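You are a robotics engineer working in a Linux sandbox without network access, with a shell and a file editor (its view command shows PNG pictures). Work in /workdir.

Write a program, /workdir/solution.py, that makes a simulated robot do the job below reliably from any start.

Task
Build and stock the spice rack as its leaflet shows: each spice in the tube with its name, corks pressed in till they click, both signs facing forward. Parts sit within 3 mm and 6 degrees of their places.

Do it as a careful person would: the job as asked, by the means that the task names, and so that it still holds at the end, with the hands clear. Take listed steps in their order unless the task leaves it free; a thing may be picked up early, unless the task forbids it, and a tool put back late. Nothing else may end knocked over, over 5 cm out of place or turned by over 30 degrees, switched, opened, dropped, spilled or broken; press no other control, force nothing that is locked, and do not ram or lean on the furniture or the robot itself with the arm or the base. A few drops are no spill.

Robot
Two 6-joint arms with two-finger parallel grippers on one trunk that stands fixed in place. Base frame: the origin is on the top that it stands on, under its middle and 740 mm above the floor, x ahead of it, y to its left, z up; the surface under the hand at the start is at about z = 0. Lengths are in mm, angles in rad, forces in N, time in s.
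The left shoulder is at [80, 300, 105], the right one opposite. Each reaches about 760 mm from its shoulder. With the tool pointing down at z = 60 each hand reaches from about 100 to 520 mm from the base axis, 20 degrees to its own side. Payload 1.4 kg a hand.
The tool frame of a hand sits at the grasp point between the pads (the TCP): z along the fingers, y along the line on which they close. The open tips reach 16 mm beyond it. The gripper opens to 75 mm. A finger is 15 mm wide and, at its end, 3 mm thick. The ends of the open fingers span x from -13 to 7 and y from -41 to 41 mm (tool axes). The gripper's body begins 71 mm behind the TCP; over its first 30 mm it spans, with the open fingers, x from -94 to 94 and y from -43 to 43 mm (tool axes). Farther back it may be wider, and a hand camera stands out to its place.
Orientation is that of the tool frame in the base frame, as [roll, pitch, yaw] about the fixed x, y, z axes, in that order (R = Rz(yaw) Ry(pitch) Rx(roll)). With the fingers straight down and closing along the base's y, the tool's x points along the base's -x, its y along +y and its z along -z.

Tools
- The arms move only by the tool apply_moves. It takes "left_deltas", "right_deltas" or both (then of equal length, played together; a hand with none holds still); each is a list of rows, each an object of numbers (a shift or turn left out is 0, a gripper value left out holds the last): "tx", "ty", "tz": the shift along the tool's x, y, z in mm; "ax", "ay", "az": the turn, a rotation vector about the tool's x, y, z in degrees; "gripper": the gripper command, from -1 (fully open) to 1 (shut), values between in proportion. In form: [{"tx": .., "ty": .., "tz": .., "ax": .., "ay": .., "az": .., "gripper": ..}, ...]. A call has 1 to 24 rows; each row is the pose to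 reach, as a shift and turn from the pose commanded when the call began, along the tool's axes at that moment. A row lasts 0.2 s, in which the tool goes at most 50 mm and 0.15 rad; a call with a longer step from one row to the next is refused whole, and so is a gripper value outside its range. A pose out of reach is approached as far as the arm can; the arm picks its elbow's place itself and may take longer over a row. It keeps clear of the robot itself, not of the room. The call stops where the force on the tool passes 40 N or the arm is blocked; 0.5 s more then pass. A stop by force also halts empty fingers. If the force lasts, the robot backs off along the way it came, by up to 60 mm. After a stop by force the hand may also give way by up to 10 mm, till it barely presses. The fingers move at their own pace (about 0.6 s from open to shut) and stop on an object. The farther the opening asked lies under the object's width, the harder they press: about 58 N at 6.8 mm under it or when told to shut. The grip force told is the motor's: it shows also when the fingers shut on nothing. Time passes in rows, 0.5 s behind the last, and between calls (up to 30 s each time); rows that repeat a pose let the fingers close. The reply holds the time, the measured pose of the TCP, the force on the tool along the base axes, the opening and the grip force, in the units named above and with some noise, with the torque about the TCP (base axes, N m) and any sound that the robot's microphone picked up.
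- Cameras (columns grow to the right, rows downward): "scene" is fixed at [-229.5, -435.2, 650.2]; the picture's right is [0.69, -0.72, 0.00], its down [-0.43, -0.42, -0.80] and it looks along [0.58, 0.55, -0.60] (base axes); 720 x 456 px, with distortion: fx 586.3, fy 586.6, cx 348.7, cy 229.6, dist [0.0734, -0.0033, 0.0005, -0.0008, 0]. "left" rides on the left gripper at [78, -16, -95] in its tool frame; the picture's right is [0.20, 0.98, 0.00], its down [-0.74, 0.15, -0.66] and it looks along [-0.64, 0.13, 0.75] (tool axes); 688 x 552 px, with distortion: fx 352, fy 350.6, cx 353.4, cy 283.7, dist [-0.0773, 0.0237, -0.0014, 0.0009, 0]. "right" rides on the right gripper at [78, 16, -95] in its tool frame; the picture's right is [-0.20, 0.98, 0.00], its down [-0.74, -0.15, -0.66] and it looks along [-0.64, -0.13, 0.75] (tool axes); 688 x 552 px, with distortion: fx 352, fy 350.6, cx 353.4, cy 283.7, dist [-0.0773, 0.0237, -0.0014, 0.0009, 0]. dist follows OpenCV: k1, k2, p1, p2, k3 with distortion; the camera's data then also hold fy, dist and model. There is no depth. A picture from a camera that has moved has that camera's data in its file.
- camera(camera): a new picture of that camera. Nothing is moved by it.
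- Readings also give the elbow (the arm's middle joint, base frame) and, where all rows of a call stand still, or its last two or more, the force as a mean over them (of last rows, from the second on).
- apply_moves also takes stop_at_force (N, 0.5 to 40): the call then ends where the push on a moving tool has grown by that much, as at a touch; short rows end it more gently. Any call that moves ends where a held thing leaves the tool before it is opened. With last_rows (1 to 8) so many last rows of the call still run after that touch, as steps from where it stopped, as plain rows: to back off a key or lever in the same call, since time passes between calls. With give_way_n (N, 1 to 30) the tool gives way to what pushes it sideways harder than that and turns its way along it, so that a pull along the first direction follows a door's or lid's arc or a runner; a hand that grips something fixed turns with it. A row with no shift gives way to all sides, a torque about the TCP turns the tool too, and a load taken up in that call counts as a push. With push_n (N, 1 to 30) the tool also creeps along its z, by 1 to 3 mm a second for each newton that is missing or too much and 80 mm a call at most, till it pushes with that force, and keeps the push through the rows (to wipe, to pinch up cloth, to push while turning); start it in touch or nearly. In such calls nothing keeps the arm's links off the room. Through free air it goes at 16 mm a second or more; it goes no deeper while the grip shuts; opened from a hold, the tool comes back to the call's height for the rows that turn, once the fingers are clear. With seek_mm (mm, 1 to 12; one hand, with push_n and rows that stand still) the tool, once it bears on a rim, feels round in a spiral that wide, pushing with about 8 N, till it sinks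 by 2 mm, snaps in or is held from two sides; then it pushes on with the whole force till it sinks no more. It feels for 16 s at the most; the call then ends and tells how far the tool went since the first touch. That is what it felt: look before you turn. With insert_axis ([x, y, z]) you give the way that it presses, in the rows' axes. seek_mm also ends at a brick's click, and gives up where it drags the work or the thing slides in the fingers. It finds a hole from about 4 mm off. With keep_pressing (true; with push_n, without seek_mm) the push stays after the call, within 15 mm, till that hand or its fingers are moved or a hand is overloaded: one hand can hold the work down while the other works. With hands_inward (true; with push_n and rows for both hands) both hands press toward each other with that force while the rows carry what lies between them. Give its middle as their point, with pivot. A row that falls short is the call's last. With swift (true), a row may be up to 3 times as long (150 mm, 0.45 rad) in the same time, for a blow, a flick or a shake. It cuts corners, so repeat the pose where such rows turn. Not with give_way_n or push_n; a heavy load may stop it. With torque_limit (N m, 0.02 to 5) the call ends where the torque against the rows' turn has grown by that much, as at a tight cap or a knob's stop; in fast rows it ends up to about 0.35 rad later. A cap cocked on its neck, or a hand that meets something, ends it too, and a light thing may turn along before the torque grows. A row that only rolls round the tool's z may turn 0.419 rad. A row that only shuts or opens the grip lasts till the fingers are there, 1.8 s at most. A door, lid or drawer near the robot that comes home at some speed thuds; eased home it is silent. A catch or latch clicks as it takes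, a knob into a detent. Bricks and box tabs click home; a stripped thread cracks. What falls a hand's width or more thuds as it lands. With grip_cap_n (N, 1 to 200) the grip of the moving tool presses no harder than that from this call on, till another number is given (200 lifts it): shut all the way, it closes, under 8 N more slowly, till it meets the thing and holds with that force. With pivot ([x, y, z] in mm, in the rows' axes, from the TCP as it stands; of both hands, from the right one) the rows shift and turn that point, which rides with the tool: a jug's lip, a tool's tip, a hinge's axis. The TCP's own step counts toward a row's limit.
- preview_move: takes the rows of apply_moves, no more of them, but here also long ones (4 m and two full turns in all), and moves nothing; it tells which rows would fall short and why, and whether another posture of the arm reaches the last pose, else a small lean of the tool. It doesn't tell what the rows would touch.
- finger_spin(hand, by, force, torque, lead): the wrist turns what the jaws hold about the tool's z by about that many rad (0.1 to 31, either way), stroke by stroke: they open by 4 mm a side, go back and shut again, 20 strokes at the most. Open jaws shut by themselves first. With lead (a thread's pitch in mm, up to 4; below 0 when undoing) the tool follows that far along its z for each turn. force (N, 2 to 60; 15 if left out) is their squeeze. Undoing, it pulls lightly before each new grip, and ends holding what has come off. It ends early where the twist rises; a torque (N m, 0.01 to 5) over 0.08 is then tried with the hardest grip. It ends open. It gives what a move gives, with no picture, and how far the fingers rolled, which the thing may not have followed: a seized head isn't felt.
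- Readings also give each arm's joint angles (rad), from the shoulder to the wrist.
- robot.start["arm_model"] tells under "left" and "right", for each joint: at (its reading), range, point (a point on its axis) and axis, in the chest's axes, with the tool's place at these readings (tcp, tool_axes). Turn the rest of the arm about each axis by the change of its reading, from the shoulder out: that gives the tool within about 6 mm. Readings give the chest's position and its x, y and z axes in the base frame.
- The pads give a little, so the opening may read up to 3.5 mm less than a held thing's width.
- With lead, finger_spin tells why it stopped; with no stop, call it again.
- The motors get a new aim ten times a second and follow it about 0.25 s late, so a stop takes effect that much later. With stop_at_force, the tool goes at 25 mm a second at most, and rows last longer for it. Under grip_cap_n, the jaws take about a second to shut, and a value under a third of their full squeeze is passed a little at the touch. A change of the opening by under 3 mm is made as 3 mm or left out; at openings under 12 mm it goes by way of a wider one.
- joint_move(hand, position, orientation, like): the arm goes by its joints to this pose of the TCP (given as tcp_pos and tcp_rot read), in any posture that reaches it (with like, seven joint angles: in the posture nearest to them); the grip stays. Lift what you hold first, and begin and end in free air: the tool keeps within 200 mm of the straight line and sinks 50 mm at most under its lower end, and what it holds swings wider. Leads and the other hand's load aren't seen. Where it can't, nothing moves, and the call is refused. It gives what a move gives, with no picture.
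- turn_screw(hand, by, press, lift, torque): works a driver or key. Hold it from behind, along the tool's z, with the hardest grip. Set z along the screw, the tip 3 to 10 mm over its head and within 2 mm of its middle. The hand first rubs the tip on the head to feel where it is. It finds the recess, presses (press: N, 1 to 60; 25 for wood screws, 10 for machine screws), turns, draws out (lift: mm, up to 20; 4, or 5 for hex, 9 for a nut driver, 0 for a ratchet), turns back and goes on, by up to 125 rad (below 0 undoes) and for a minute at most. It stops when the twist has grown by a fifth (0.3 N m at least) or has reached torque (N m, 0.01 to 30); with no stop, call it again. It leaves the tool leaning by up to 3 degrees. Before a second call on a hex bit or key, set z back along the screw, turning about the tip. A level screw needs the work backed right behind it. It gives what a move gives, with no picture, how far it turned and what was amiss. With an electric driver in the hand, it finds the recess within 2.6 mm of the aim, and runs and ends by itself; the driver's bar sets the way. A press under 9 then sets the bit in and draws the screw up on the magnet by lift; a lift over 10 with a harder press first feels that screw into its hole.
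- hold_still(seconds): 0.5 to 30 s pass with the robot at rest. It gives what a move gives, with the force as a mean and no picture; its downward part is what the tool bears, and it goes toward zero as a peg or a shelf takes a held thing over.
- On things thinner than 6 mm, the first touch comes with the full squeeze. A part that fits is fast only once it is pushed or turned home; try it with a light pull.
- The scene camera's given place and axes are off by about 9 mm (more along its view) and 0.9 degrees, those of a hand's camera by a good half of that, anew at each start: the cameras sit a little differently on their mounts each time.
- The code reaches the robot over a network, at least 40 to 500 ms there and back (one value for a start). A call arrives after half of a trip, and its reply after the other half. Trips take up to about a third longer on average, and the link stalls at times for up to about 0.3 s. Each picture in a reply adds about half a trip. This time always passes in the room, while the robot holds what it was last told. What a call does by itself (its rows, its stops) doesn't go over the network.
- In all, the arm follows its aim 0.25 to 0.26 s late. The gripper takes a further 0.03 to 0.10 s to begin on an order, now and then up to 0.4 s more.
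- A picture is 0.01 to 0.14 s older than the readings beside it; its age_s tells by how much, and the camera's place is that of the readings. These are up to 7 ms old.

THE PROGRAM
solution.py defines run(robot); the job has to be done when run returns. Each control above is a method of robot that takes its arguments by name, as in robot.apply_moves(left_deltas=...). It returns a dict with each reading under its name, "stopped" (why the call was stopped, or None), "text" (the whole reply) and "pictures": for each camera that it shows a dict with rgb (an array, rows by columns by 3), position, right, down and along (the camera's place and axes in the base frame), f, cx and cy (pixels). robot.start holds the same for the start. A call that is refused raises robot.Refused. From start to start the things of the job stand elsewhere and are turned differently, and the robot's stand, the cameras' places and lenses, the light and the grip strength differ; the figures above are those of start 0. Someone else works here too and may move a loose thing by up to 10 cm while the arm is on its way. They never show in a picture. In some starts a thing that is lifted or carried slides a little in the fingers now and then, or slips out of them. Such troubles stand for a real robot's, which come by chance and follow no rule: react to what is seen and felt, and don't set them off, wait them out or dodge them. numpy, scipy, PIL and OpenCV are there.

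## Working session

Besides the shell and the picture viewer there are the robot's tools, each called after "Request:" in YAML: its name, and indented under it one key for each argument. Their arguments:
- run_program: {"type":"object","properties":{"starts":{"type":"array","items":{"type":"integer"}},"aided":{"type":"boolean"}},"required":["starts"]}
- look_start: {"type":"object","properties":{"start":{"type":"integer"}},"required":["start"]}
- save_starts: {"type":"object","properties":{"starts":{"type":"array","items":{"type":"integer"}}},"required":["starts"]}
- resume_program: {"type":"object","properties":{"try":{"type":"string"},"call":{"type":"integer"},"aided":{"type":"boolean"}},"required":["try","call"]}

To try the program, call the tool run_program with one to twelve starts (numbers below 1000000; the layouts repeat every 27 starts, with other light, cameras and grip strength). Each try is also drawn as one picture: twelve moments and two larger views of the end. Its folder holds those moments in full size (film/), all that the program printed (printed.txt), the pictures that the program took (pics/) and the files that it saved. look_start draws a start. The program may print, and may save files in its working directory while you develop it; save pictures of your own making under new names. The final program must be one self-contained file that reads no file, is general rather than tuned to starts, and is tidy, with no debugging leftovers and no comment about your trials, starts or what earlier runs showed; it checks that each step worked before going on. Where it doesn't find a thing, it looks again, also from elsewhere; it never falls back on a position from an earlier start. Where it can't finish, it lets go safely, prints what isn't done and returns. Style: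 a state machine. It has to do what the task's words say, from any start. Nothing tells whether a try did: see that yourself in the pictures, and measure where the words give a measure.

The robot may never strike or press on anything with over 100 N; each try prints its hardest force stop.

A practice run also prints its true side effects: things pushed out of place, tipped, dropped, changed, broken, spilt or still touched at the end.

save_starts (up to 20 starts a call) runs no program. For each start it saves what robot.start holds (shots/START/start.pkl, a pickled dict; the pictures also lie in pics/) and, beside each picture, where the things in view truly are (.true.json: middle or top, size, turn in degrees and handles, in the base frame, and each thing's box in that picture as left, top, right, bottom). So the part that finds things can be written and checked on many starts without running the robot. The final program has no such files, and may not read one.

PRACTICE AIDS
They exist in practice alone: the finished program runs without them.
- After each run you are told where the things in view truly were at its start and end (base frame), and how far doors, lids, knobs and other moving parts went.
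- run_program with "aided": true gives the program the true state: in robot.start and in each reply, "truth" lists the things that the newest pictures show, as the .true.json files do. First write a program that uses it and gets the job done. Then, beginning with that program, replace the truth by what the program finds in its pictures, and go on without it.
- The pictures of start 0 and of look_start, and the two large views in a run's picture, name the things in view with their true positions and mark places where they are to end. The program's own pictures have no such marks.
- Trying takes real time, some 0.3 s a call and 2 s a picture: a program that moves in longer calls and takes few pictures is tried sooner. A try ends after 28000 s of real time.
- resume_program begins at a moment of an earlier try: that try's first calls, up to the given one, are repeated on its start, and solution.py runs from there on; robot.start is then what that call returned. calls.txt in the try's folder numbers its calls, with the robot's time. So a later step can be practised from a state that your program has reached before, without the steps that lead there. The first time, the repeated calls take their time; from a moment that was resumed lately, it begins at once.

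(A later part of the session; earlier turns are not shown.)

```bash
cd /workdir; ls; ls lib src tools runs; wc -l lib/*.py src/*.py tools/*.py
```

```text
lib
pics
runs
shots
solution.py
src
start0
tools
view
lib:
10_geometry.py
20_hand.py
30_shapes.py
40_vision.py
50_calibrate.py
60_parts.py
65_find.py
70_arm.py
80_plan.py

runs:
003_start19
004_start0
005_start0
005_start13
005_start24
006_start0
006_start1
006_start11
006_start13
006_start16
006_start19
006_start2
006_start21
006_start23
006_start3
006_start6
006_start9
007_start11
008_start13
008_start2
008_start9
009_start22
009_start23
010_start13
010_start2
010_start23

src:
e1.py
e2.py
e3.py
head.py
kin.py
p1.py
p2.py
p3.py
p4.py
probe_head.py

tools:
align.py
build.sh
calcheck.py
clut.py
design.py
det1.py
det2.py
dev.py
dims.py
fing.py
fitk.py
free.py
kin0.py
lg.py
lib_all.py
mkexp.py
mont.py
plans.py
py
selfc.py
sfm.py
sheet.py
stiff.py
tints.py
   215 lib/10_geometry.py
    52 lib/20_hand.py
   136 lib/30_shapes.py
   200 lib/40_vision.py
   192 lib/50_calibrate.py
    93 lib/60_parts.py
   126 lib/65_find.py
   132 lib/70_arm.py
   142 lib/80_plan.py
    77 src/e1.py
    21 src/e2.py
    76 src/e3.py
    23 src/head.py
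    82 src/kin.py
    21 src/p1.py
    28 src/p2.py
    26 src/p3.py
    37 src/p4.py
    26 src/probe_head.py
    35 tools/align.py
    14 tools/calcheck.py
    12 tools/clut.py
    32 tools/design.py
    15 tools/det1.py
    14 tools/det2.py
   130 tools/dev.py
    29 tools/dims.py
    61 tools/fing.py
    29 tools/fitk.py
    35 tools/free.py
    16 tools/kin0.py
    12 tools/lg.py
  1288 tools/lib_all.py
    10 tools/mkexp.py
    13 tools/mont.py
    12 tools/plans.py
    15 tools/selfc.py
    72 tools/sfm.py
    12 tools/sheet.py
    23 tools/stiff.py
    15 tools/tints.py
  3599 total
```

```bash
cd /workdir; cat lib/0*.py lib/10_geometry.py lib/20_hand.py lib/30_shapes.py
```

```text
"""Builds and stocks the spice rack, following the steps of its leaflet.

The arms first calibrate themselves from their own pictures. The parts are then found by colour and
by fitting their edges, and a state machine takes each of them through planning, picking, carrying,
fitting and checking. Lengths are in mm and angles in rad; a pose is a 4 x 4 matrix.
"""

import functools
import itertools
import math
from dataclasses import dataclass, field
from enum import Enum, auto

import cv2
import numpy as np
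from scipy import ndimage
from scipy.spatial import ConvexHull, cKDTree
from scipy.spatial.transform import Rotation

# ---------------------------------------------------------------------------------------------
# Geometry
# ---------------------------------------------------------------------------------------------

DEG = math.pi / 180
X, Y, Z = np.eye(3)


def rot_x(a):
    c, s = math.cos(a), math.sin(a)
    return np.array([[1, 0, 0], [0, c, -s], [0, s, c]])


def rot_y(a):
    c, s = math.cos(a), math.sin(a)
    return np.array([[c, 0, s], [0, 1, 0], [-s, 0, c]])


def rot_z(a):
    c, s = math.cos(a), math.sin(a)
    return np.array([[c, -s, 0], [s, c, 0], [0, 0, 1]])


def turn(vector):
    return cv2.Rodrigues(np.array(vector, float))[0]


def turn_vector(R):
    return Rotation.from_matrix(R).as_rotvec()


def pose(R=None, p=None):
    T = np.eye(4)
    if R is not None:
        T[:3, :3] = R
    if p is not None:
        T[:3, 3] = p
    return T


def inv(T):
    return pose(T[:3, :3].T, -T[:3, :3].T @ T[:3, 3])


def apply(T, points):
    return np.asarray(points) @ T[:3, :3].T + T[:3, 3]


def shifted(T, by):
    return pose(T[:3, :3], T[:3, 3] + by)


def twist(v):
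    """The pose of six numbers: a shift and a rotation vector."""
    return pose(turn(v[3:6]), v[:3])


def untwist(T):
    return np.r_[T[:3, 3], turn_vector(T[:3, :3])]


def slid(T, v):
    """A pose moved in its own x and y, and turned about its z."""
    return T @ pose(rot_z(v[2]), (v[0], v[1], 0))


def between(A, B, share):
    R = A[:3, :3] @ turn(share * turn_vector(A[:3, :3].T @ B[:3, :3]))
    return pose(R, A[:3, 3] + share * (B[:3, 3] - A[:3, 3]))


def norm(v):
    return np.linalg.norm(v, axis=-1)


def unit(v):
    v = np.asarray(v, float)
    return v / np.maximum(norm(v), 1e-9)[..., None]


def angle_between(u, v):
    return math.acos(np.clip(unit(u) @ unit(v), -1, 1))


def cross_matrix(v):
    return np.cross(np.eye(3), v[..., None, :])


def grid(*axes):
    return np.stack(np.meshgrid(*axes, indexing="ij"), -1).reshape(-1, len(axes)).astype(float)


# ---------------------------------------------------------------------------------------------
# Kinematics
# ---------------------------------------------------------------------------------------------

SIDE = {"left": 1.0, "right": -1.0}
JOINT_LOW = np.array([-2.58, -1.535, 0.035, -1.535, -1.535, -2.059])
JOINT_HIGH = np.array([2.58, 2.059, 3.054, 1.535, 1.535, 2.059])
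JOINT_AXIS = (2, 1, 1, 1, 0, 2)
UPPER_ARM = 264.0
FOREARM = np.array([-60.0, 0.0, 245.0])
WRIST = 74.0
TOOL = np.array([44.0, 0.0, 166.3])
LINK_MASSES = ((1, 1.47, (0, 0, 132)), (2, 0.98, (-55, 0, 121)), (3, 0.47, (0, 0, 55)),
               (4, 0.40, (20, 0, 5)), (5, 0.75, (5, 0, 85)))
FLEX = np.array([0, 0.035, 0.06, 0.2, 0.7, 0]) * DEG
STIFFNESS = np.array([80, 80, 80, 10, 10, 10]) * 1000.0


def shoulder(hand):
    return np.array([60.0, 300.0 * SIDE[hand], 105.0])


def links(hand, q):
    """The frames of the six links, and last that of the tool."""
    steps = (pose(rot_z(q[0]), shoulder(hand)), pose(rot_y(q[1]), 20 * X), pose(rot_y(q[2]), UPPER_ARM * Z),
             pose(rot_y(q[3]), FOREARM), pose(rot_x(q[4]), WRIST * Z), pose(rot_z(q[5])), pose(None, TOOL))
    return list(itertools.accumulate(steps, np.matmul))


def inverse(hand, T):
    """The elbow-up joint angles for a tool pose, or None if it is too far off."""
    w = T[:3, 3] - T[:3, :3] @ TOOL - shoulder(hand)
    swing = math.atan2(w[1], w[0])
    M = rot_z(-swing) @ T[:3, :3]
    pitch = math.atan2(M[0, 2], M[2, 2]) % (2 * math.pi)
    out = math.hypot(w[0], w[1]) - 20 - WRIST * math.sin(pitch)
    up = w[2] - WRIST * math.cos(pitch)
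    fore = math.hypot(FOREARM[0], FOREARM[2])
    c = (out * out + up * up - UPPER_ARM ** 2 - fore ** 2) / (2 * UPPER_ARM * fore)
    if abs(c) > 1:
        return None
    bend = math.acos(c)
    lift = math.atan2(out, up) - math.atan2(fore * math.sin(bend), UPPER_ARM + fore * c)
    elbow = bend + math.atan2(-FOREARM[0], FOREARM[2])
    return np.array([swing, lift, elbow, pitch - lift - elbow, -math.asin(max(-1.0, min(1.0, M[1, 2]))),
                     math.atan2(M[1, 0], M[1, 1])])


def joint_room(q):
    return float(min((q - JOINT_LOW).min(), (JOINT_HIGH - q).min()))


def jacobian(hand, q, point):
    """How a point that rides on the tool moves with each joint, in mm a rad."""
    frames = links(hand, q)
    p = apply(frames[-1], point)
    return np.array([np.cross(frame[:3, axis], p - frame[:3, 3]) for frame, axis in zip(frames, JOINT_AXIS)]).T


def sag(hand, q):
    """How far each joint bends under the weight of the arm."""
    frames = links(hand, q)
    torque = np.zeros(6)
    for link, mass, centre in LINK_MASSES:
        p = apply(frames[link], centre)
        for j in range(link + 1):
            lever, axis = p - frames[j][:3, 3], frames[j][:3, JOINT_AXIS[j]]
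            torque[j] += 9.81e-3 * mass * (lever[0] * axis[1] - lever[1] * axis[0])
    return FLEX * torque


def polar_pose(hand, swing, out, height, tilt, roll=0, side=0):
    """A tool pose around an arm's own axis; the angles are in degrees."""
    R = rot_z(swing * DEG) @ rot_y(math.pi - tilt * DEG) @ rot_x(side * DEG) @ rot_z(roll * DEG)
    return pose(R, shoulder(hand) * [1, 1, 0] + rot_z(swing * DEG) @ [out, 0, height])


class Calibration:
    """What turns an arm's readings into the true poses of its tool and its camera."""

    def __init__(self, hand, told_mount):
        self.hand = hand
        self.told_mount = told_mount
        self.mount = told_mount
        self.offsets = np.zeros(6)
        self.shift = np.zeros(3)

    def set_errors(self, offsets, miss_at_home):
        """The readings are nearly right about the tool's place in the middle of the arm's range."""
        home = polar_pose(self.hand, 0, 340, 120, 0)
        self.offsets, self.shift = offsets, np.zeros(3)
        self.shift = home[:3, 3] + miss_at_home - self.tool(inverse(self.hand, home))[:3, 3]

    def tool(self, q):
        return shifted(links(self.hand, q + self.offsets + sag(self.hand, q))[-1], self.shift)

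    def camera(self, q):
        return self.tool(q) @ self.mount

    def angles(self, T):
        """The joint readings at which the tool truly has this pose, or None."""
        q = inverse(self.hand, shifted(T, -self.shift))
        return None if q is None else q - self.offsets - sag(self.hand, q - self.offsets)


# ---------------------------------------------------------------------------------------------
# The shape of a hand, in tool axes
# ---------------------------------------------------------------------------------------------

OPEN = 75.0


def prism(near, far, step=9.0):
    """Points all over a piece that runs between two rectangles, each given as (z, x0, x1, y0, y1)."""
    near, far = np.array(near, float), np.array(far, float)
    rings = []
    for z, x0, x1, y0, y1 in np.linspace(near, far, math.ceil(abs(far[0] - near[0]) / step) + 1):
        p = grid(*(np.linspace(a, b, math.ceil((b - a) / step) + 1) for a, b in ((x0, x1), (y0, y1))), [z])
        rings.append(p[np.isin(p[:, 0], (x0, x1)) | np.isin(p[:, 1], (y0, y1)) | (z == near[0])])
    return np.vstack(rings)


FINGER_PIECES = (prism((16, -8, 5.5, 0, 3), (-12, -31, 5.5, 0, 7.7), 7),
                 prism((-12, -31, 5.5, 0, 7.7), (-38, -55, 5.5, 0, 18.6), 13),
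                 prism((-38, -55, 5.5, 0, 18.6), (-72, -94, 5.5, 0, 30), 18))
PALM_PIECES = (prism((-68, -94, 6, -48, 48), (-104, -94, 6, -48, 48), 18),
               prism((-104, -75, -13, -31, 31), (-170, -75, -13, -31, 31), 22))
CAMERA_PIECES = (prism((-78, 62, 100, -38, 8), (-125, 62, 112, -38, 8), 18),
                 prism((-105, 0, 62, -25, 5), (-130, 0, 62, -25, 5), 22))
FINGER_LINES = {"tip": ((5.06, 3.0, 14.8), (5.27, 6.9, -7.9)), "flank": ((5.32, 9.0, -15.3), (5.39, 22.5, -47.7)),
                "back": ((-13.2, -0.2, 7.5), (-50.5, 2.3, -33.4)), "end": ((3.9, 0.9, 16.0), (4.3, 2.1, 16.0))}


def finger_points(points, gap, side):
    return (np.asarray(points) + [0, gap / 2, 0]) * [1, side, 1]


def fingers(gap):
    return [finger_points(piece, gap, side) for piece in FINGER_PIECES for side in (-1, 1)]


@functools.cache
def hand_cloud(hand, gap):
    return np.vstack(fingers(gap) + list(PALM_PIECES) + [piece * [1, SIDE[hand], 1] for piece in CAMERA_PIECES])


def finger_outline(hand, gap):
    """Samples of those edges of the fingers that their own camera sees against the background."""
    samples = []
    for side in (-1, 1):
        for name, (a, b) in FINGER_LINES.items():
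            if name == "back" and gap < (60 if side * SIDE[hand] < 0 else 30):
                continue
            samples.append(line(finger_points(a, gap, side), finger_points(b, gap, side), 2.0))
    return np.vstack(samples)


# ---------------------------------------------------------------------------------------------
# Shapes. An edge sample is a row of a point and a direction.
# ---------------------------------------------------------------------------------------------


def line(a, b, step=4.0):
    a, b = np.array(a, float), np.array(b, float)
    n = max(1, round(norm(b - a) / step))
    return np.c_[a + ((np.arange(n) + 0.5) / n)[:, None] * (b - a), np.tile(unit(b - a), (n, 1))]


def circle(x, y, z, radius, step=3.0):
    a = np.linspace(0, 2 * math.pi, round(2 * math.pi * radius / step), endpoint=False)
    return np.c_[x + radius * np.cos(a), y + radius * np.sin(a), 0 * a + z, -np.sin(a), np.cos(a), 0 * a]


def rectangle(x, y, z, length, width, corner=0.0, step=4.0):
    p = np.array([[1, 1, 0], [-1, 1, 0], [-1, -1, 0], [1, -1, 0]]) * [length / 2, width / 2, 0] + [x, y, z]
    sides = zip(p, np.roll(p, -1, 0))
    return np.vstack([line(a + corner * unit(b - a), b - corner * unit(b - a), step) for a, b in sides])


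def posts(length, width, z0, z1, step=4.0):
    return np.vstack([line((x, y, z0), (x, y, z1), step) for x, y in grid([-1, 1], [-1, 1]) * [length / 2, width / 2]])


@dataclass
class Solid:
    """A box, or an upright cylinder, in the frame of its part."""
    centre: np.ndarray
    half: np.ndarray
    round: bool

    def blocks(self, eye, points, margin):
        """Which of the points it hides from the eye."""
        o, d, half = eye - self.centre, points - eye + 1e-9, self.half + margin
        a, b = (-half - o) / d, (half - o) / d
        enter, leave = np.minimum(a, b).max(-1), np.maximum(a, b).min(-1)
        if self.round:
            dd, od = (d[..., :2] ** 2).sum(-1), d[..., :2] @ o[:2]
            root = np.sqrt(np.maximum(od * od - dd * (o[:2] @ o[:2] - half[0] ** 2), 0))
            enter, leave = np.maximum(enter, (-od - root) / dd), np.minimum(leave, (-od + root) / dd)
        return (enter < leave) & (enter < 1) & (leave > 0)

    def distance(self, points):
        d = np.abs(points - self.centre) - self.half
        if self.round:
            d = np.stack([norm((points - self.centre)[..., :2]) - self.half[0], d[..., 2]], -1)
        return norm(np.maximum(d, 0)) + np.minimum(d.max(-1), 0)

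    def surface(self, step=12.0):
        """Points all over its surface."""
        axes = [np.linspace(-1, 1, math.ceil(2 * h / step) + 1) for h in self.half]
        p = grid(*axes)
        p = p[np.abs(p).max(1) == 1]
        if self.round:
            p[:, :2] = unit(p[:, :2]) * np.abs(p[:, :2]).max(1, keepdims=True)
        return self.centre + p * self.half


def box(length, width, z0, z1, x=0.0, y=0.0):
    return Solid(np.array([x, y, (z0 + z1) / 2]), np.array([length, width, z1 - z0]) / 2, False)


def cylinder(diameter, z0, z1):
    return Solid(np.array([0, 0, (z0 + z1) / 2]), np.array([diameter, diameter, z1 - z0]) / 2, True)


class Shape:
    """The form of a thing, whose origin is in the middle of its underside. Its skin is where its colour is read."""

    def __init__(self, solids, edges=(), skin=None):
        self.solids = solids
        self.edges = np.vstack([np.zeros((0, 6)), *edges])
        self.cloud = np.vstack([s.surface() for s in solids])
        self.skin = self.cloud if skin is None else np.vstack(skin)[:, :3]
        self.height = self.cloud[:, 2].max()
        self.middle = (self.cloud.min(0) + self.cloud.max(0)) / 2
        self.radius = norm(self.cloud - self.middle).max()
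        self.round = solids[0].round

    def blocks(self, eye, points, margin):
        return np.any([s.blocks(eye, points, margin) for s in self.solids], 0)

    def distance(self, points):
        return np.min([s.distance(points) for s in self.solids], 0)

    def outline(self, eye):
        """The edge samples that can be seen from the eye."""
        rows = [self.edges]
        for s in self.solids[:1] if self.round else ():
            turn_away = math.acos(min(1.0, s.half[0] / max(norm(eye[:2]), 1e-6)))
            for a in math.atan2(eye[1], eye[0]) + np.array([-turn_away, turn_away]):
                p = s.centre + s.half[0] * np.array([math.cos(a), math.sin(a), 0])
                rows.append(line(p - s.half[2] * Z, p + s.half[2] * Z, 3.0))
        rows = np.vstack(rows)
        return rows[~self.blocks(eye, rows[:, :3], -0.25)]


MORTISE_X = 90.0
SOCKET_X = (-52.0, 0.0, 52.0)
SLOT_Y = 35.0
BAND = (36.5, 58.3)

BASE = Shape([box(216, 92, 0, 22)],
             [rectangle(0, 0, 22, 216, 92, 6, 6), rectangle(0, 0, 0, 216, 92, 6, 10)]
             + [rectangle(x, 0, 22, 13, 31, 1, 3) for x in (-MORTISE_X, MORTISE_X)]
             + [circle(x, 0, 22, 14.5) for x in SOCKET_X]
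             + [line((-half, y + side, 22), (half, y + side, 22), 6)
                for half, y in ((49, SLOT_Y), (29, -SLOT_Y)) for side in (-1.8, 1.8)])
RAIL = Shape([box(216, 48, 0, 12)],
             [rectangle(0, 0, 12, 216, 48, 6, 6), rectangle(0, 0, 0, 216, 48, 6, 10)]
             + [rectangle(x, 0, 12, 13, 31, 1, 3) for x in (-MORTISE_X, MORTISE_X)]
             + [circle(x, 0, 12, 15) for x in SOCKET_X])
UPRIGHT = Shape([box(12, 46, 11, 59), box(11.6, 30, 0, 70)],
                [posts(12, 46, 12, 58, 3), posts(12, 30, 60, 69, 3), posts(12, 30, 2, 10, 3), rectangle(0, 0, 70, 11, 29, 1, 2.5),
                 rectangle(0, 0, 1, 11, 29, 1, 2.5), rectangle(0, 0, 11, 12, 46, 0, 3)]
                + [line((-6, y, 59), (6, y, 59), 2.5) for y in (-23, 23)]
                + [line((x, 16 * s, 59), (x, 23 * s, 59), 2.5) for x in (-6, 6) for s in (-1, 1)])
TUBE = Shape([cylinder(28, 1.5, 105), cylinder(24, 0, 1.5)],
             [circle(0, 0, z, 14.1, 1.5) for z in BAND] + [circle(0, 0, z, 14) for z in (1.5, 105)],
             [circle(0, 0, z, 14.1) for z in (39.5, 41.5, 53.5, 55.5)])
CORK = Shape([cylinder(30, 12, 24), cylinder(19.6, 0, 12), cylinder(27.5, 24, 25)],
             [circle(0, 0, 25, 14.1, 1.5), circle(0, 0, 12, 15, 2), circle(0, 0, 0, 9.8, 2)],
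             [circle(0, 0, z, 15) for z in (16, 20)] + [circle(0, 0, 25, 8)])
BARK, STALK = (Shape([cylinder(12, 0, length)], [circle(0, 0, z, 6, 2) for z in (0, length)],
                     [circle(0, 0, z, 6) for z in range(20, 70, 6)]) for length in (80, 84))
HEADER = Shape([box(100, 3, 0, 170)], [posts(100, 3, 0, 170, 6)] + [rectangle(0, 0, z, 100, 3) for z in (0, 170)])
PRICE = Shape([box(60, 3, 0, 36)], [posts(60, 3, 0, 36, 2.5)] + [rectangle(0, 0, z, 60, 3, 0, 3) for z in (0, 36)])
CARD_STAND = Shape([box(120, 180, 0, 18), box(106, 16, 18, 40, y=69)],
                   [rectangle(0, 0, 18, 120, 180, 9, 5), rectangle(0, 0, 0, 120, 180, 9, 8)])
FILLING_STAND = Shape([box(112, 250, 0, 18)],
                      [rectangle(0, 0, 18, 112, 250, 9, 6), rectangle(0, 0, 0, 112, 250, 9, 10)]
                      + [circle(-30, y, 18, 14.5) for y in (-90, 0, 90)])
cat: 'lib/0*.py': No such file or directory
```

```bash
cd /workdir; cat lib/40_vision.py lib/50_calibrate.py
```

```text
# ---------------------------------------------------------------------------------------------
# Pictures and edge fitting
# ---------------------------------------------------------------------------------------------

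ORIENTATIONS = 8


def told_pose(data):
    u, _, v = np.linalg.svd(np.c_[data["right"], data["down"], data["along"]])
    return pose(u @ v, data["position"])


def sample(image, uv):
    uv = np.asarray(uv, np.float32)
    flat = uv.reshape(-1, 2)
    padded = np.resize(np.r_[flat, np.zeros((1, 2), np.float32)], (len(flat) // 512 + 1, 512, 2))
    out = cv2.remap(image, padded, None, cv2.INTER_LINEAR, borderMode=cv2.BORDER_REPLICATE)
    return out.reshape((-1,) + image.shape[2:])[:len(flat)].reshape(uv.shape[:-1] + image.shape[2:])


def edge_maps(image, contrast):
    """For each orientation, how clear an edge runs through each pixel, from 0 to 1."""
    gx, gy = (cv2.Sobel(image, -1, *d, scale=1 / 8) for d in ((1, 0), (0, 1)))
    xx, xy, yy = (cv2.transform(a * b, np.ones((1, 3))) for a, b in ((gx, gx), (gx, gy), (gy, gy)))
    level = contrast * (cv2.transform(image, np.full((1, 3), 1 / 3)) + 30)
    angles = np.arange(ORIENTATIONS) * math.pi / ORIENTATIONS
    across = [np.sqrt(np.abs(float(s * s) * xx - float(2 * s * c) * xy + float(c * c) * yy))
              for s, c in zip(np.sin(angles), np.cos(angles))]
    e = np.stack([np.maximum(across[k] - 1.5 * across[k - ORIENTATIONS // 2], 0) / level for k in range(ORIENTATIONS)]) ** 2
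    return e / (1 + e)


class Picture:
    """A picture from a hand camera, with the joint angles and the opening that it was taken at."""

    def __init__(self, data, calibration, gap):
        self.rgb = np.ascontiguousarray(data["rgb"], np.uint8)
        self.focal = np.array([data["f"], data.get("fy", data["f"])], float)
        self.centre = np.array([data["cx"], data["cy"]], float)
        self.dist = np.array(data.get("dist", np.zeros(5)), float)
        self.calibration = calibration
        self.hand = calibration.hand
        self.gap = gap
        self.q = inverse(self.hand, told_pose(data) @ inv(calibration.told_mount))
        self.T = calibration.camera(self.q)
        self.smooth = cv2.GaussianBlur(self.rgb.astype(np.float32), (0, 0), 0.8)
        self.clear = None
        self.strength = {}

    def pixels(self, c):
        """The pixels of points given in the camera's frame."""
        n = np.clip(c[..., :2] / np.maximum(c[..., 2:], 1.0), -3, 3)
        x, y = n[..., 0], n[..., 1]
        k1, k2, p1, p2, k3 = self.dist
        r2 = x * x + y * y
        gain = 1 + r2 * (k1 + r2 * (k2 + r2 * k3))
        bent = np.stack([x * gain + 2 * p1 * x * y + p2 * (r2 + 2 * x * x),
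                         y * gain + 2 * p2 * x * y + p1 * (r2 + 2 * y * y)], -1)
        return np.where(c[..., 2:] > 1.0, bent * self.focal + self.centre, -1e3)

    def project(self, points):
        return self.pixels((points - self.T[:3, 3]) @ self.T[:3, :3])

    def rays(self, uv):
        K = np.array([[self.focal[0], 0, self.centre[0]], [0, self.focal[1], self.centre[1]], [0, 0, 1]])
        return cv2.undistortPoints(np.asarray(uv, float)[:, None], K, self.dist)[:, 0]

    def index(self, uv):
        h, w = self.rgb.shape[:2]
        return np.clip(uv[..., 1] + 0.5, 0, h - 1).astype(int), np.clip(uv[..., 0] + 0.5, 0, w - 1).astype(int)

    def clear_mask(self):
        """Where the picture isn't covered by the hand that took it."""
        if self.clear is None:
            covered = np.zeros(self.rgb.shape[:2], np.uint8)
            for piece in fingers(self.gap) + list(PALM_PIECES):
                uv = self.pixels(apply(inv(self.calibration.mount), piece))
                cv2.fillConvexPoly(covered, cv2.convexHull(np.rint(uv[uv[:, 0] != -1e3]).astype(np.int32)), 1)
            covered[[0, -1]] = covered[:, [0, -1]] = 1
            self.clear = cv2.dilate(covered, np.ones((9, 9), np.uint8)) == 0
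        return self.clear

    def shows(self, uv):
        return self.clear_mask()[self.index(uv)]

    def edge_strength(self, slack):
        """For each orientation, how clear an edge runs within so many pixels, from 0 to 255."""
        if slack not in self.strength:
            disc = cv2.getStructuringElement(cv2.MORPH_ELLIPSE, (2 * slack + 1, 2 * slack + 1))
            self.strength[slack] = np.stack([cv2.GaussianBlur(cv2.dilate((255 * e).astype(np.uint8), disc), (0, 0), 0.3 + slack / 2)
                                             for e in edge_maps(self.smooth, 0.03)])
        return self.strength[slack]

    def edge_score(self, c, along, slack):
        """How clear the edges are at samples that are given in the camera's frame."""
        uv = self.pixels(c)
        d = along[..., :2] * c[..., 2:] - c[..., :2] * along[..., 2:]
        k = np.rint(np.arctan2(d[..., 1], d[..., 0]) * ORIENTATIONS / math.pi).astype(int) % ORIENTATIONS
        return self.edge_strength(slack)[(k, *self.index(uv))] / 255.0, uv

    def nearest_edges(self, uv, normal, reach):
        """For each pixel: the offset along its normal of the best edge near it, and that edge's weight."""
        d = np.arange(-reach - 1.5, reach + 1.6, 0.5)
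        sideways = np.array([-1.5, 0, 1.5])[:, None, None, None] * (normal[:, ::-1] * [1, -1])[:, None]
        profile = sample(self.smooth, uv[:, None] + d[:, None] * normal[:, None] + sideways).mean(0)
        slope = norm(profile[:, 4:] - profile[:, :-4]) / (0.04 * (profile[:, 2:-2].mean(2) + 30))
        left, mid, right = slope[:, :-2], slope[:, 1:-1], slope[:, 2:]
        d = d[3:-3]
        merit = np.where((mid >= left) & (mid > right), mid / (mid + 4), 0) * np.exp(-(d / reach) ** 2)
        best = np.arange(len(uv)), merit.argmax(1)
        bend = np.minimum(left[best] - 2 * mid[best] + right[best], -1e-6)
        offset = d[best[1]] + np.clip(0.25 * (left[best] - right[best]) / bend, -0.25, 0.25)
        return offset, np.where(merit[best] > 0, mid[best] ** 2 / (mid[best] ** 2 + 1), 0)


@dataclass
class Fit:
    x: np.ndarray
    support: float
    count: int
    information: np.ndarray


def edge_terms(picture, edges, to_camera, x, reach):
    """The misses of edge samples in pixels, their weights and their slopes with respect to x."""
    T = to_camera(x)
    uv = picture.pixels(apply(T, edges[:, :3]))
    tangent = unit(picture.pixels(apply(T, edges[:, :3] + 0.1 * edges[:, 3:6])) - uv)
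    normal = tangent[:, ::-1] * [1, -1]
    slopes = [((picture.pixels(apply(to_camera(x + 1e-4 * e), edges[:, :3])) - uv) * normal).sum(1) / 1e-4
              for e in np.eye(len(x))]
    return *picture.nearest_edges(uv, normal, reach), np.array(slopes).T


def fit_edges(views, x, reaches=(4, 3, 2, 2), mean=0.0):
    """Fits x, in units of its prior's spread, to views given as (picture, edges, x -> pose in the camera)."""
    views = [view for view in views if len(view[1])]
    if not views:
        return Fit(x, 0.0, 0, np.eye(len(x)))
    for reach in reaches:
        miss, weight, J = map(np.concatenate, zip(*(edge_terms(*view, x, reach) for view in views)))
        step = np.zeros(len(x))
        for _ in range(6):
            w = 0.5 * weight / (1 + ((miss - J @ step) / (0.35 * reach)) ** 2) ** 2
            H = (J.T * w) @ J + np.eye(len(x))
            step = np.linalg.solve(H, J.T @ (w * miss) - (x - mean))
        x = x + step
    return Fit(x, float(np.mean(weight * np.exp(-((miss - J @ step) / 1.2) ** 2))), len(miss), H)


def search_edges(views, size, slacks, tries=600):
    """A random search for the x of fit_edges, which narrows round by round."""
    rng = np.random.default_rng(size)
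    views = [view for view in views if len(view[1])]
    mean, cov, best = np.zeros(size), 1.5 * np.eye(size), np.zeros(size)
    for slack in slacks:
        xs = np.vstack([best, rng.multivariate_normal(mean, cov, tries)])
        score = -0.3 * (xs ** 2).sum(1)
        for picture, edges, to_camera in views:
            few = edges[::len(edges) // 120 + 1]
            Ts = np.array([to_camera(x) for x in xs])
            R = Ts[:, :3, :3].transpose(0, 2, 1)
            score += picture.edge_score(few[:, :3] @ R + Ts[:, None, :3, 3], few[:, 3:6] @ R, slack)[0].sum(1)
        elite = xs[np.argsort(-score)[:tries // 25]]
        best, mean, cov = elite[0], elite.mean(0), 1.5 * np.cov(elite.T) + 0.03 * cov
    return best


def in_sight(picture, points, others):
    """Which points the picture shows, with neither the hand nor one of the other things in the way."""
    eye = picture.T[:3, 3]
    seen = picture.shows(picture.project(points))
    for other in others:
        if seen.any():
            into = inv(other.T)
            seen &= ~other.shape.blocks(apply(into, eye), apply(into, points), 0.3)
    return seen


def visible_edges(picture, shape, T, others):
    edges = shape.outline(apply(inv(T), picture.T[:3, 3]))
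    return edges[in_sight(picture, apply(T, edges[:, :3]), others)]


def locate(pictures, shape, T, spread, others, slacks=(), frame=None):
    """Refines a pose, whose six spreads apply in its own frame or in the given one. Returns it with its fit."""
    frame = T if frame is None else frame
    rest = inv(frame) @ T

    def at(x):
        return frame @ twist(x * spread) @ rest

    def views(x):
        return [(p, visible_edges(p, shape, at(x), others), lambda x, into=inv(p.T): into @ at(x)) for p in pictures]

    x = search_edges(views(np.zeros(6)), 6, slacks, 300) if slacks else np.zeros(6)
    fit = fit_edges(views(fit_edges(views(x), x, (5, 3)).x), x, (4, 3, 2, 2))
    return at(fit.x), fit


# ---------------------------------------------------------------------------------------------
# Self-calibration
# ---------------------------------------------------------------------------------------------

MOUNT_SPREAD = np.array([4, 4, 6, 0.5 * DEG, 0.5 * DEG, 0.5 * DEG])
ARM_SPREAD = np.r_[np.array([1, 1, 1, 3, 3, 3]) * DEG, 2.5, 2.5, 2.5, 0.4, 0.3, 0.6, np.full(3, 0.3 * DEG)]
PICTURE_SPREAD = np.array([0.35, 0.35, 0.35, 0.1 * DEG, 0.1 * DEG, 0.1 * DEG])


def fit_mount(calibration, pictures):
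    """Finds where a camera sits on its hand, from the outline of the fingers. Returns the fit's support."""
    def to_camera(x):
        return inv(calibration.told_mount @ twist(x * MOUNT_SPREAD))

    views = [(p, finger_outline(p.hand, p.gap), to_camera) for p in pictures]
    fit = fit_edges(views, search_edges(views, 6, (14, 14, 8, 8, 4, 4)), (8, 6, 4, 3, 2, 2))
    calibration.mount = inv(to_camera(fit.x))
    return fit.support


def feature_tracks(pictures):
    """Features seen in three or more pictures, as rows of picture number, track number and ray."""
    sift = cv2.SIFT_create(1400, contrastThreshold=0.02, enable_precise_upscale=True)
    features = []
    for p in pictures:
        mask = cv2.erode(p.clear_mask().astype(np.uint8), np.ones((9, 9), np.uint8))
        keys, looks = sift.detectAndCompute(cv2.cvtColor(p.rgb, cv2.COLOR_RGB2GRAY), mask)
        if len(keys) < 20:
            features.append(None)
        else:
            features.append((p.rays([k.pt for k in keys]), np.sqrt(looks / looks.sum(1, keepdims=True))))
    track_of = {}
    for (i, a), (j, b) in itertools.combinations([f for f in enumerate(features) if f[1] is not None], 2):
        likeness = a[1] @ b[1].T
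        first = likeness.argmax(1)
        top = np.sqrt(np.maximum(2 + 2 * np.partition(-likeness, 1, axis=1)[:, :2], 0))
        m = np.flatnonzero((top[:, 0] < 0.75 * top[:, 1]) & (likeness.argmax(0)[first] == np.arange(len(first))))
        m = m[rays_meet(pictures[i].T, a[0][m], pictures[j].T, b[0][first[m]])]
        if len(m) < 12:
            continue
        _, good = cv2.findEssentialMat(a[0][m], b[0][first[m]], np.eye(3), cv2.RANSAC, 0.999, 0.003, 300)
        if good is None or good.sum() < 10:
            continue
        for k in m[good[:, 0] > 0]:
            one, other = track_of.setdefault((i, k), {i: k}), track_of.setdefault((j, first[k]), {j: first[k]})
            if not one.keys() & other.keys():
                one.update(other)
                track_of.update({key: one for key in other.items()})
    tracks = [t for t in {id(t): t for t in track_of.values()}.values() if len(t) >= 3]
    return np.array([(i, n, *features[i][0][k]) for n, t in enumerate(tracks) for i, k in t.items()]).reshape(-1, 4)


def world_rays(R, rays):
    return unit((R @ np.c_[rays, np.ones(len(rays))][:, :, None])[:, :, 0])


def rays_meet(A, a, B, b):
    """Which pairs of rays could meet, given how roughly the uncalibrated cameras are known."""
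    u, v, base = world_rays(A[:3, :3], a), world_rays(B[:3, :3], b), unit(B[:3, 3] - A[:3, 3])
    return (np.abs(np.cross(u, v) @ base) < 0.25) & ((u - v) @ base > -0.2)


class Bundle:
    """Fits the arms' joint offsets, the cameras' poses and the features' places together."""

    def __init__(self, pictures):
        self.pictures = pictures
        self.calibrations = list({p.hand: p.calibration for p in pictures}.values())
        self.mounts = [c.mount for c in self.calibrations]
        self.x = np.zeros(15 * len(self.calibrations) + 6 * len(pictures))
        rows = feature_tracks(pictures)
        self.seen_in, self.track, self.ray = rows[:, 0].astype(int), rows[:, 1].astype(int), rows[:, 2:]
        self.points = None
        self.miss = np.zeros(0)
        self.on_table = np.zeros(self.track.max() + 1, bool)

    def camera(self, n, x):
        p = self.pictures[n]
        k = self.calibrations.index(p.calibration)
        arm, own = np.split(x[self.columns(n)] * np.r_[ARM_SPREAD, PICTURE_SPREAD], [15])
        p.calibration.set_errors(arm[:6], arm[6:9])
        p.calibration.mount = twist(arm[9:]) @ self.mounts[k]
        return p.calibration.camera(p.q) @ twist(own)

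    def columns(self, n):
        k = self.calibrations.index(self.pictures[n].calibration)
        return np.r_[15 * k + np.arange(15), 15 * len(self.calibrations) + 6 * n + np.arange(6)]

    def linearise(self):
        """Brings the pictures' poses up to date, and returns their slopes with respect to x."""
        G = np.zeros((len(self.pictures), 6, len(self.x)))
        for n, p in enumerate(self.pictures):
            moved = [self.camera(n, self.x + 1e-3 * (np.arange(len(self.x)) == k)) for k in self.columns(n)]
            p.T = self.camera(n, self.x)
            G[n][:, self.columns(n)] = np.array([untwist(inv(p.T) @ T) for T in moved]).T / 1e-3
        return G.reshape(-1, len(self.x))

    def triangulate(self, Ts, weight):
        d = world_rays(Ts[:, :3, :3], self.ray)
        M = (np.eye(3) - d[:, :, None] * d[:, None, :]) * weight[:, None, None]
        A, b = np.zeros((self.track.max() + 1, 3, 3)), np.zeros((self.track.max() + 1, 3, 1))
        np.add.at(A, self.track, M)
        np.add.at(b, self.track, M @ Ts[:, :3, 3:])
        return np.linalg.solve(A + 1e-9 * np.eye(3), b)[:, :, 0]

    def feature_terms(self, tolerance, afresh):
        """The features' normal equations in the cameras' poses, and how to move the features after a step."""
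        Ts = np.array([p.T for p in self.pictures])[self.seen_in]
        if afresh:
            self.points = self.triangulate(Ts, np.ones(len(Ts)))
        c = ((self.points[self.track] - Ts[:, :3, 3])[:, None] @ Ts[:, :3, :3])[:, 0]
        depth, focal = np.maximum(c[:, 2:], 20), self.pictures[0].focal[0]
        r = (c[:, :2] / depth - self.ray) * focal
        self.miss = norm(r) + 1e3 * (c[:, 2] < 60)
        w = (1 / (tolerance ** 2 + self.miss ** 2) * (c[:, 2] > 60))[:, None, None]
        P = np.concatenate([np.tile(np.eye(2), (len(c), 1, 1)), -(c[:, :2] / depth)[:, :, None]], 2) * (focal / depth)[:, None]
        Jp, Jc = P @ Ts[:, :3, :3].transpose(0, 2, 1), np.concatenate([-P, P @ cross_matrix(c)], 2)
        wp, wc = (Jp * w).transpose(0, 2, 1), (Jc * w).transpose(0, 2, 1)
        n, m = len(self.pictures), len(self.points)
        V, U, W = np.zeros((m, 3, 3)), np.zeros((n, 6, 6)), np.zeros((m, n, 6, 3))
        gp, gc = np.zeros((m, 3, 1)), np.zeros((n, 6, 1))
        np.add.at(V, self.track, wp @ Jp)
        np.add.at(gp, self.track, wp @ r[:, :, None])
        np.add.at(U, self.seen_in, wc @ Jc)
        np.add.at(gc, self.seen_in, wc @ r[:, :, None])
        V[:, 2, 2] += self.on_table * 4.0
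        gp[:, 2, 0] += self.on_table * 4.0 * self.points[:, 2]
        W[self.track, self.seen_in] = wc @ Jp
        W, self.point_cov = W.reshape(m, 6 * n, 3), np.linalg.inv(V + 1e-6 * np.eye(3))
        WV = W @ self.point_cov
        H = -np.tensordot(WV, W, ((0, 2), (0, 2)))
        H.reshape(n, 6, n, 6)[np.arange(n), :, np.arange(n)] += U
        return H, gc.ravel() - (WV @ gp).sum(0)[:, 0], lambda step: -(self.point_cov @ gp)[:, :, 0] - step @ WV

    def level_terms(self, part, reach):
        """The normal equations from the edges of a part that lies on the table, and how to move it after a step."""
        size = 6 * len(self.pictures)
        H, g = np.diag(np.r_[np.zeros(size), 0.01, 0.01, 100]), np.zeros(size + 3)
        for n, p in enumerate(self.pictures):
            edges = visible_edges(p, part.shape, part.T, ())
            if len(edges) < 60:
                continue
            miss, weight, J = edge_terms(p, edges, lambda x: inv(p.T @ twist(x[:6])) @ slid(part.T, x[6:]), np.zeros(9), reach)
            w = 0.7 * weight / (1 + (miss / (0.35 * reach)) ** 2) ** 2
            at = np.r_[6 * n + np.arange(6), size + np.arange(3)]
            H[np.ix_(at, at)] += (J.T * w) @ J
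            g[at] -= J.T @ (w * miss)
        K = np.linalg.solve(H[size:, size:], np.c_[H[size:, :size], g[size:]])
        return H[:size, :size] - H[:size, size:] @ K[:, :-1], g[:size] - H[:size, size:] @ K[:, -1], K

    def solve(self, tolerances, flat_parts=()):
        for tolerance in tolerances:
            G = self.linearise()
            H, g, point_step = self.feature_terms(tolerance, tolerance > 4)
            levels = [self.level_terms(part, min(8, 3 * tolerance)) for part in flat_parts]
            H, g = H + sum(terms[0] for terms in levels), g + sum(terms[1] for terms in levels)
            step = -np.linalg.solve(G.T @ H @ G + np.eye(len(self.x)), G.T @ g + self.x)
            self.x += step
            self.points += point_step(G @ step)
            for part, (_, _, K) in zip(flat_parts, levels):
                part.T = slid(part.T, -K @ np.r_[G @ step, 1])
        self.linearise()
        for p in self.pictures:
            p.clear = None

    def sure(self):
        """Which features have a well-known place."""
        return (np.bincount(self.track, self.miss < 1.0) >= 3) & (np.trace(self.point_cov, axis1=1, axis2=2) < 25)

    def mark_table(self):
        """Marks the features that lie on the table top, so that it sets the level from then on."""
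        low = np.flatnonzero(self.sure() & (np.abs(self.points[:, 2]) < 15) & (norm(self.points[:, :2]) < 900))
        plane = best_plane(self.points[low], Z, 3 * DEG, 1.0)
        if plane is not None:
            self.on_table[low[np.abs(self.points[low] @ plane[:3] - plane[3]) < 1.5]] = True


def best_plane(points, normal, spread, tolerance):
    """The plane with about that normal that most of the points lie on, as its normal and its offset."""
    if len(points) < 20:
        return None
    a, b, c = points[np.random.default_rng(0).integers(len(points), size=(3, 1500))]
    n = unit(np.cross(b - a, c - a))
    n *= np.sign(n @ normal)[:, None]
    near = (np.abs(points @ n.T - (a * n).sum(1)) < tolerance) & (n @ normal > math.cos(spread))
    on = points[near[:, near.sum(0).argmax()]]
    if len(on) < 20:
        return None
    n = np.linalg.svd(on - on.mean(0), full_matrices=False)[2][2]
    return np.r_[n, on.mean(0) @ n] * np.sign(n @ normal)
```

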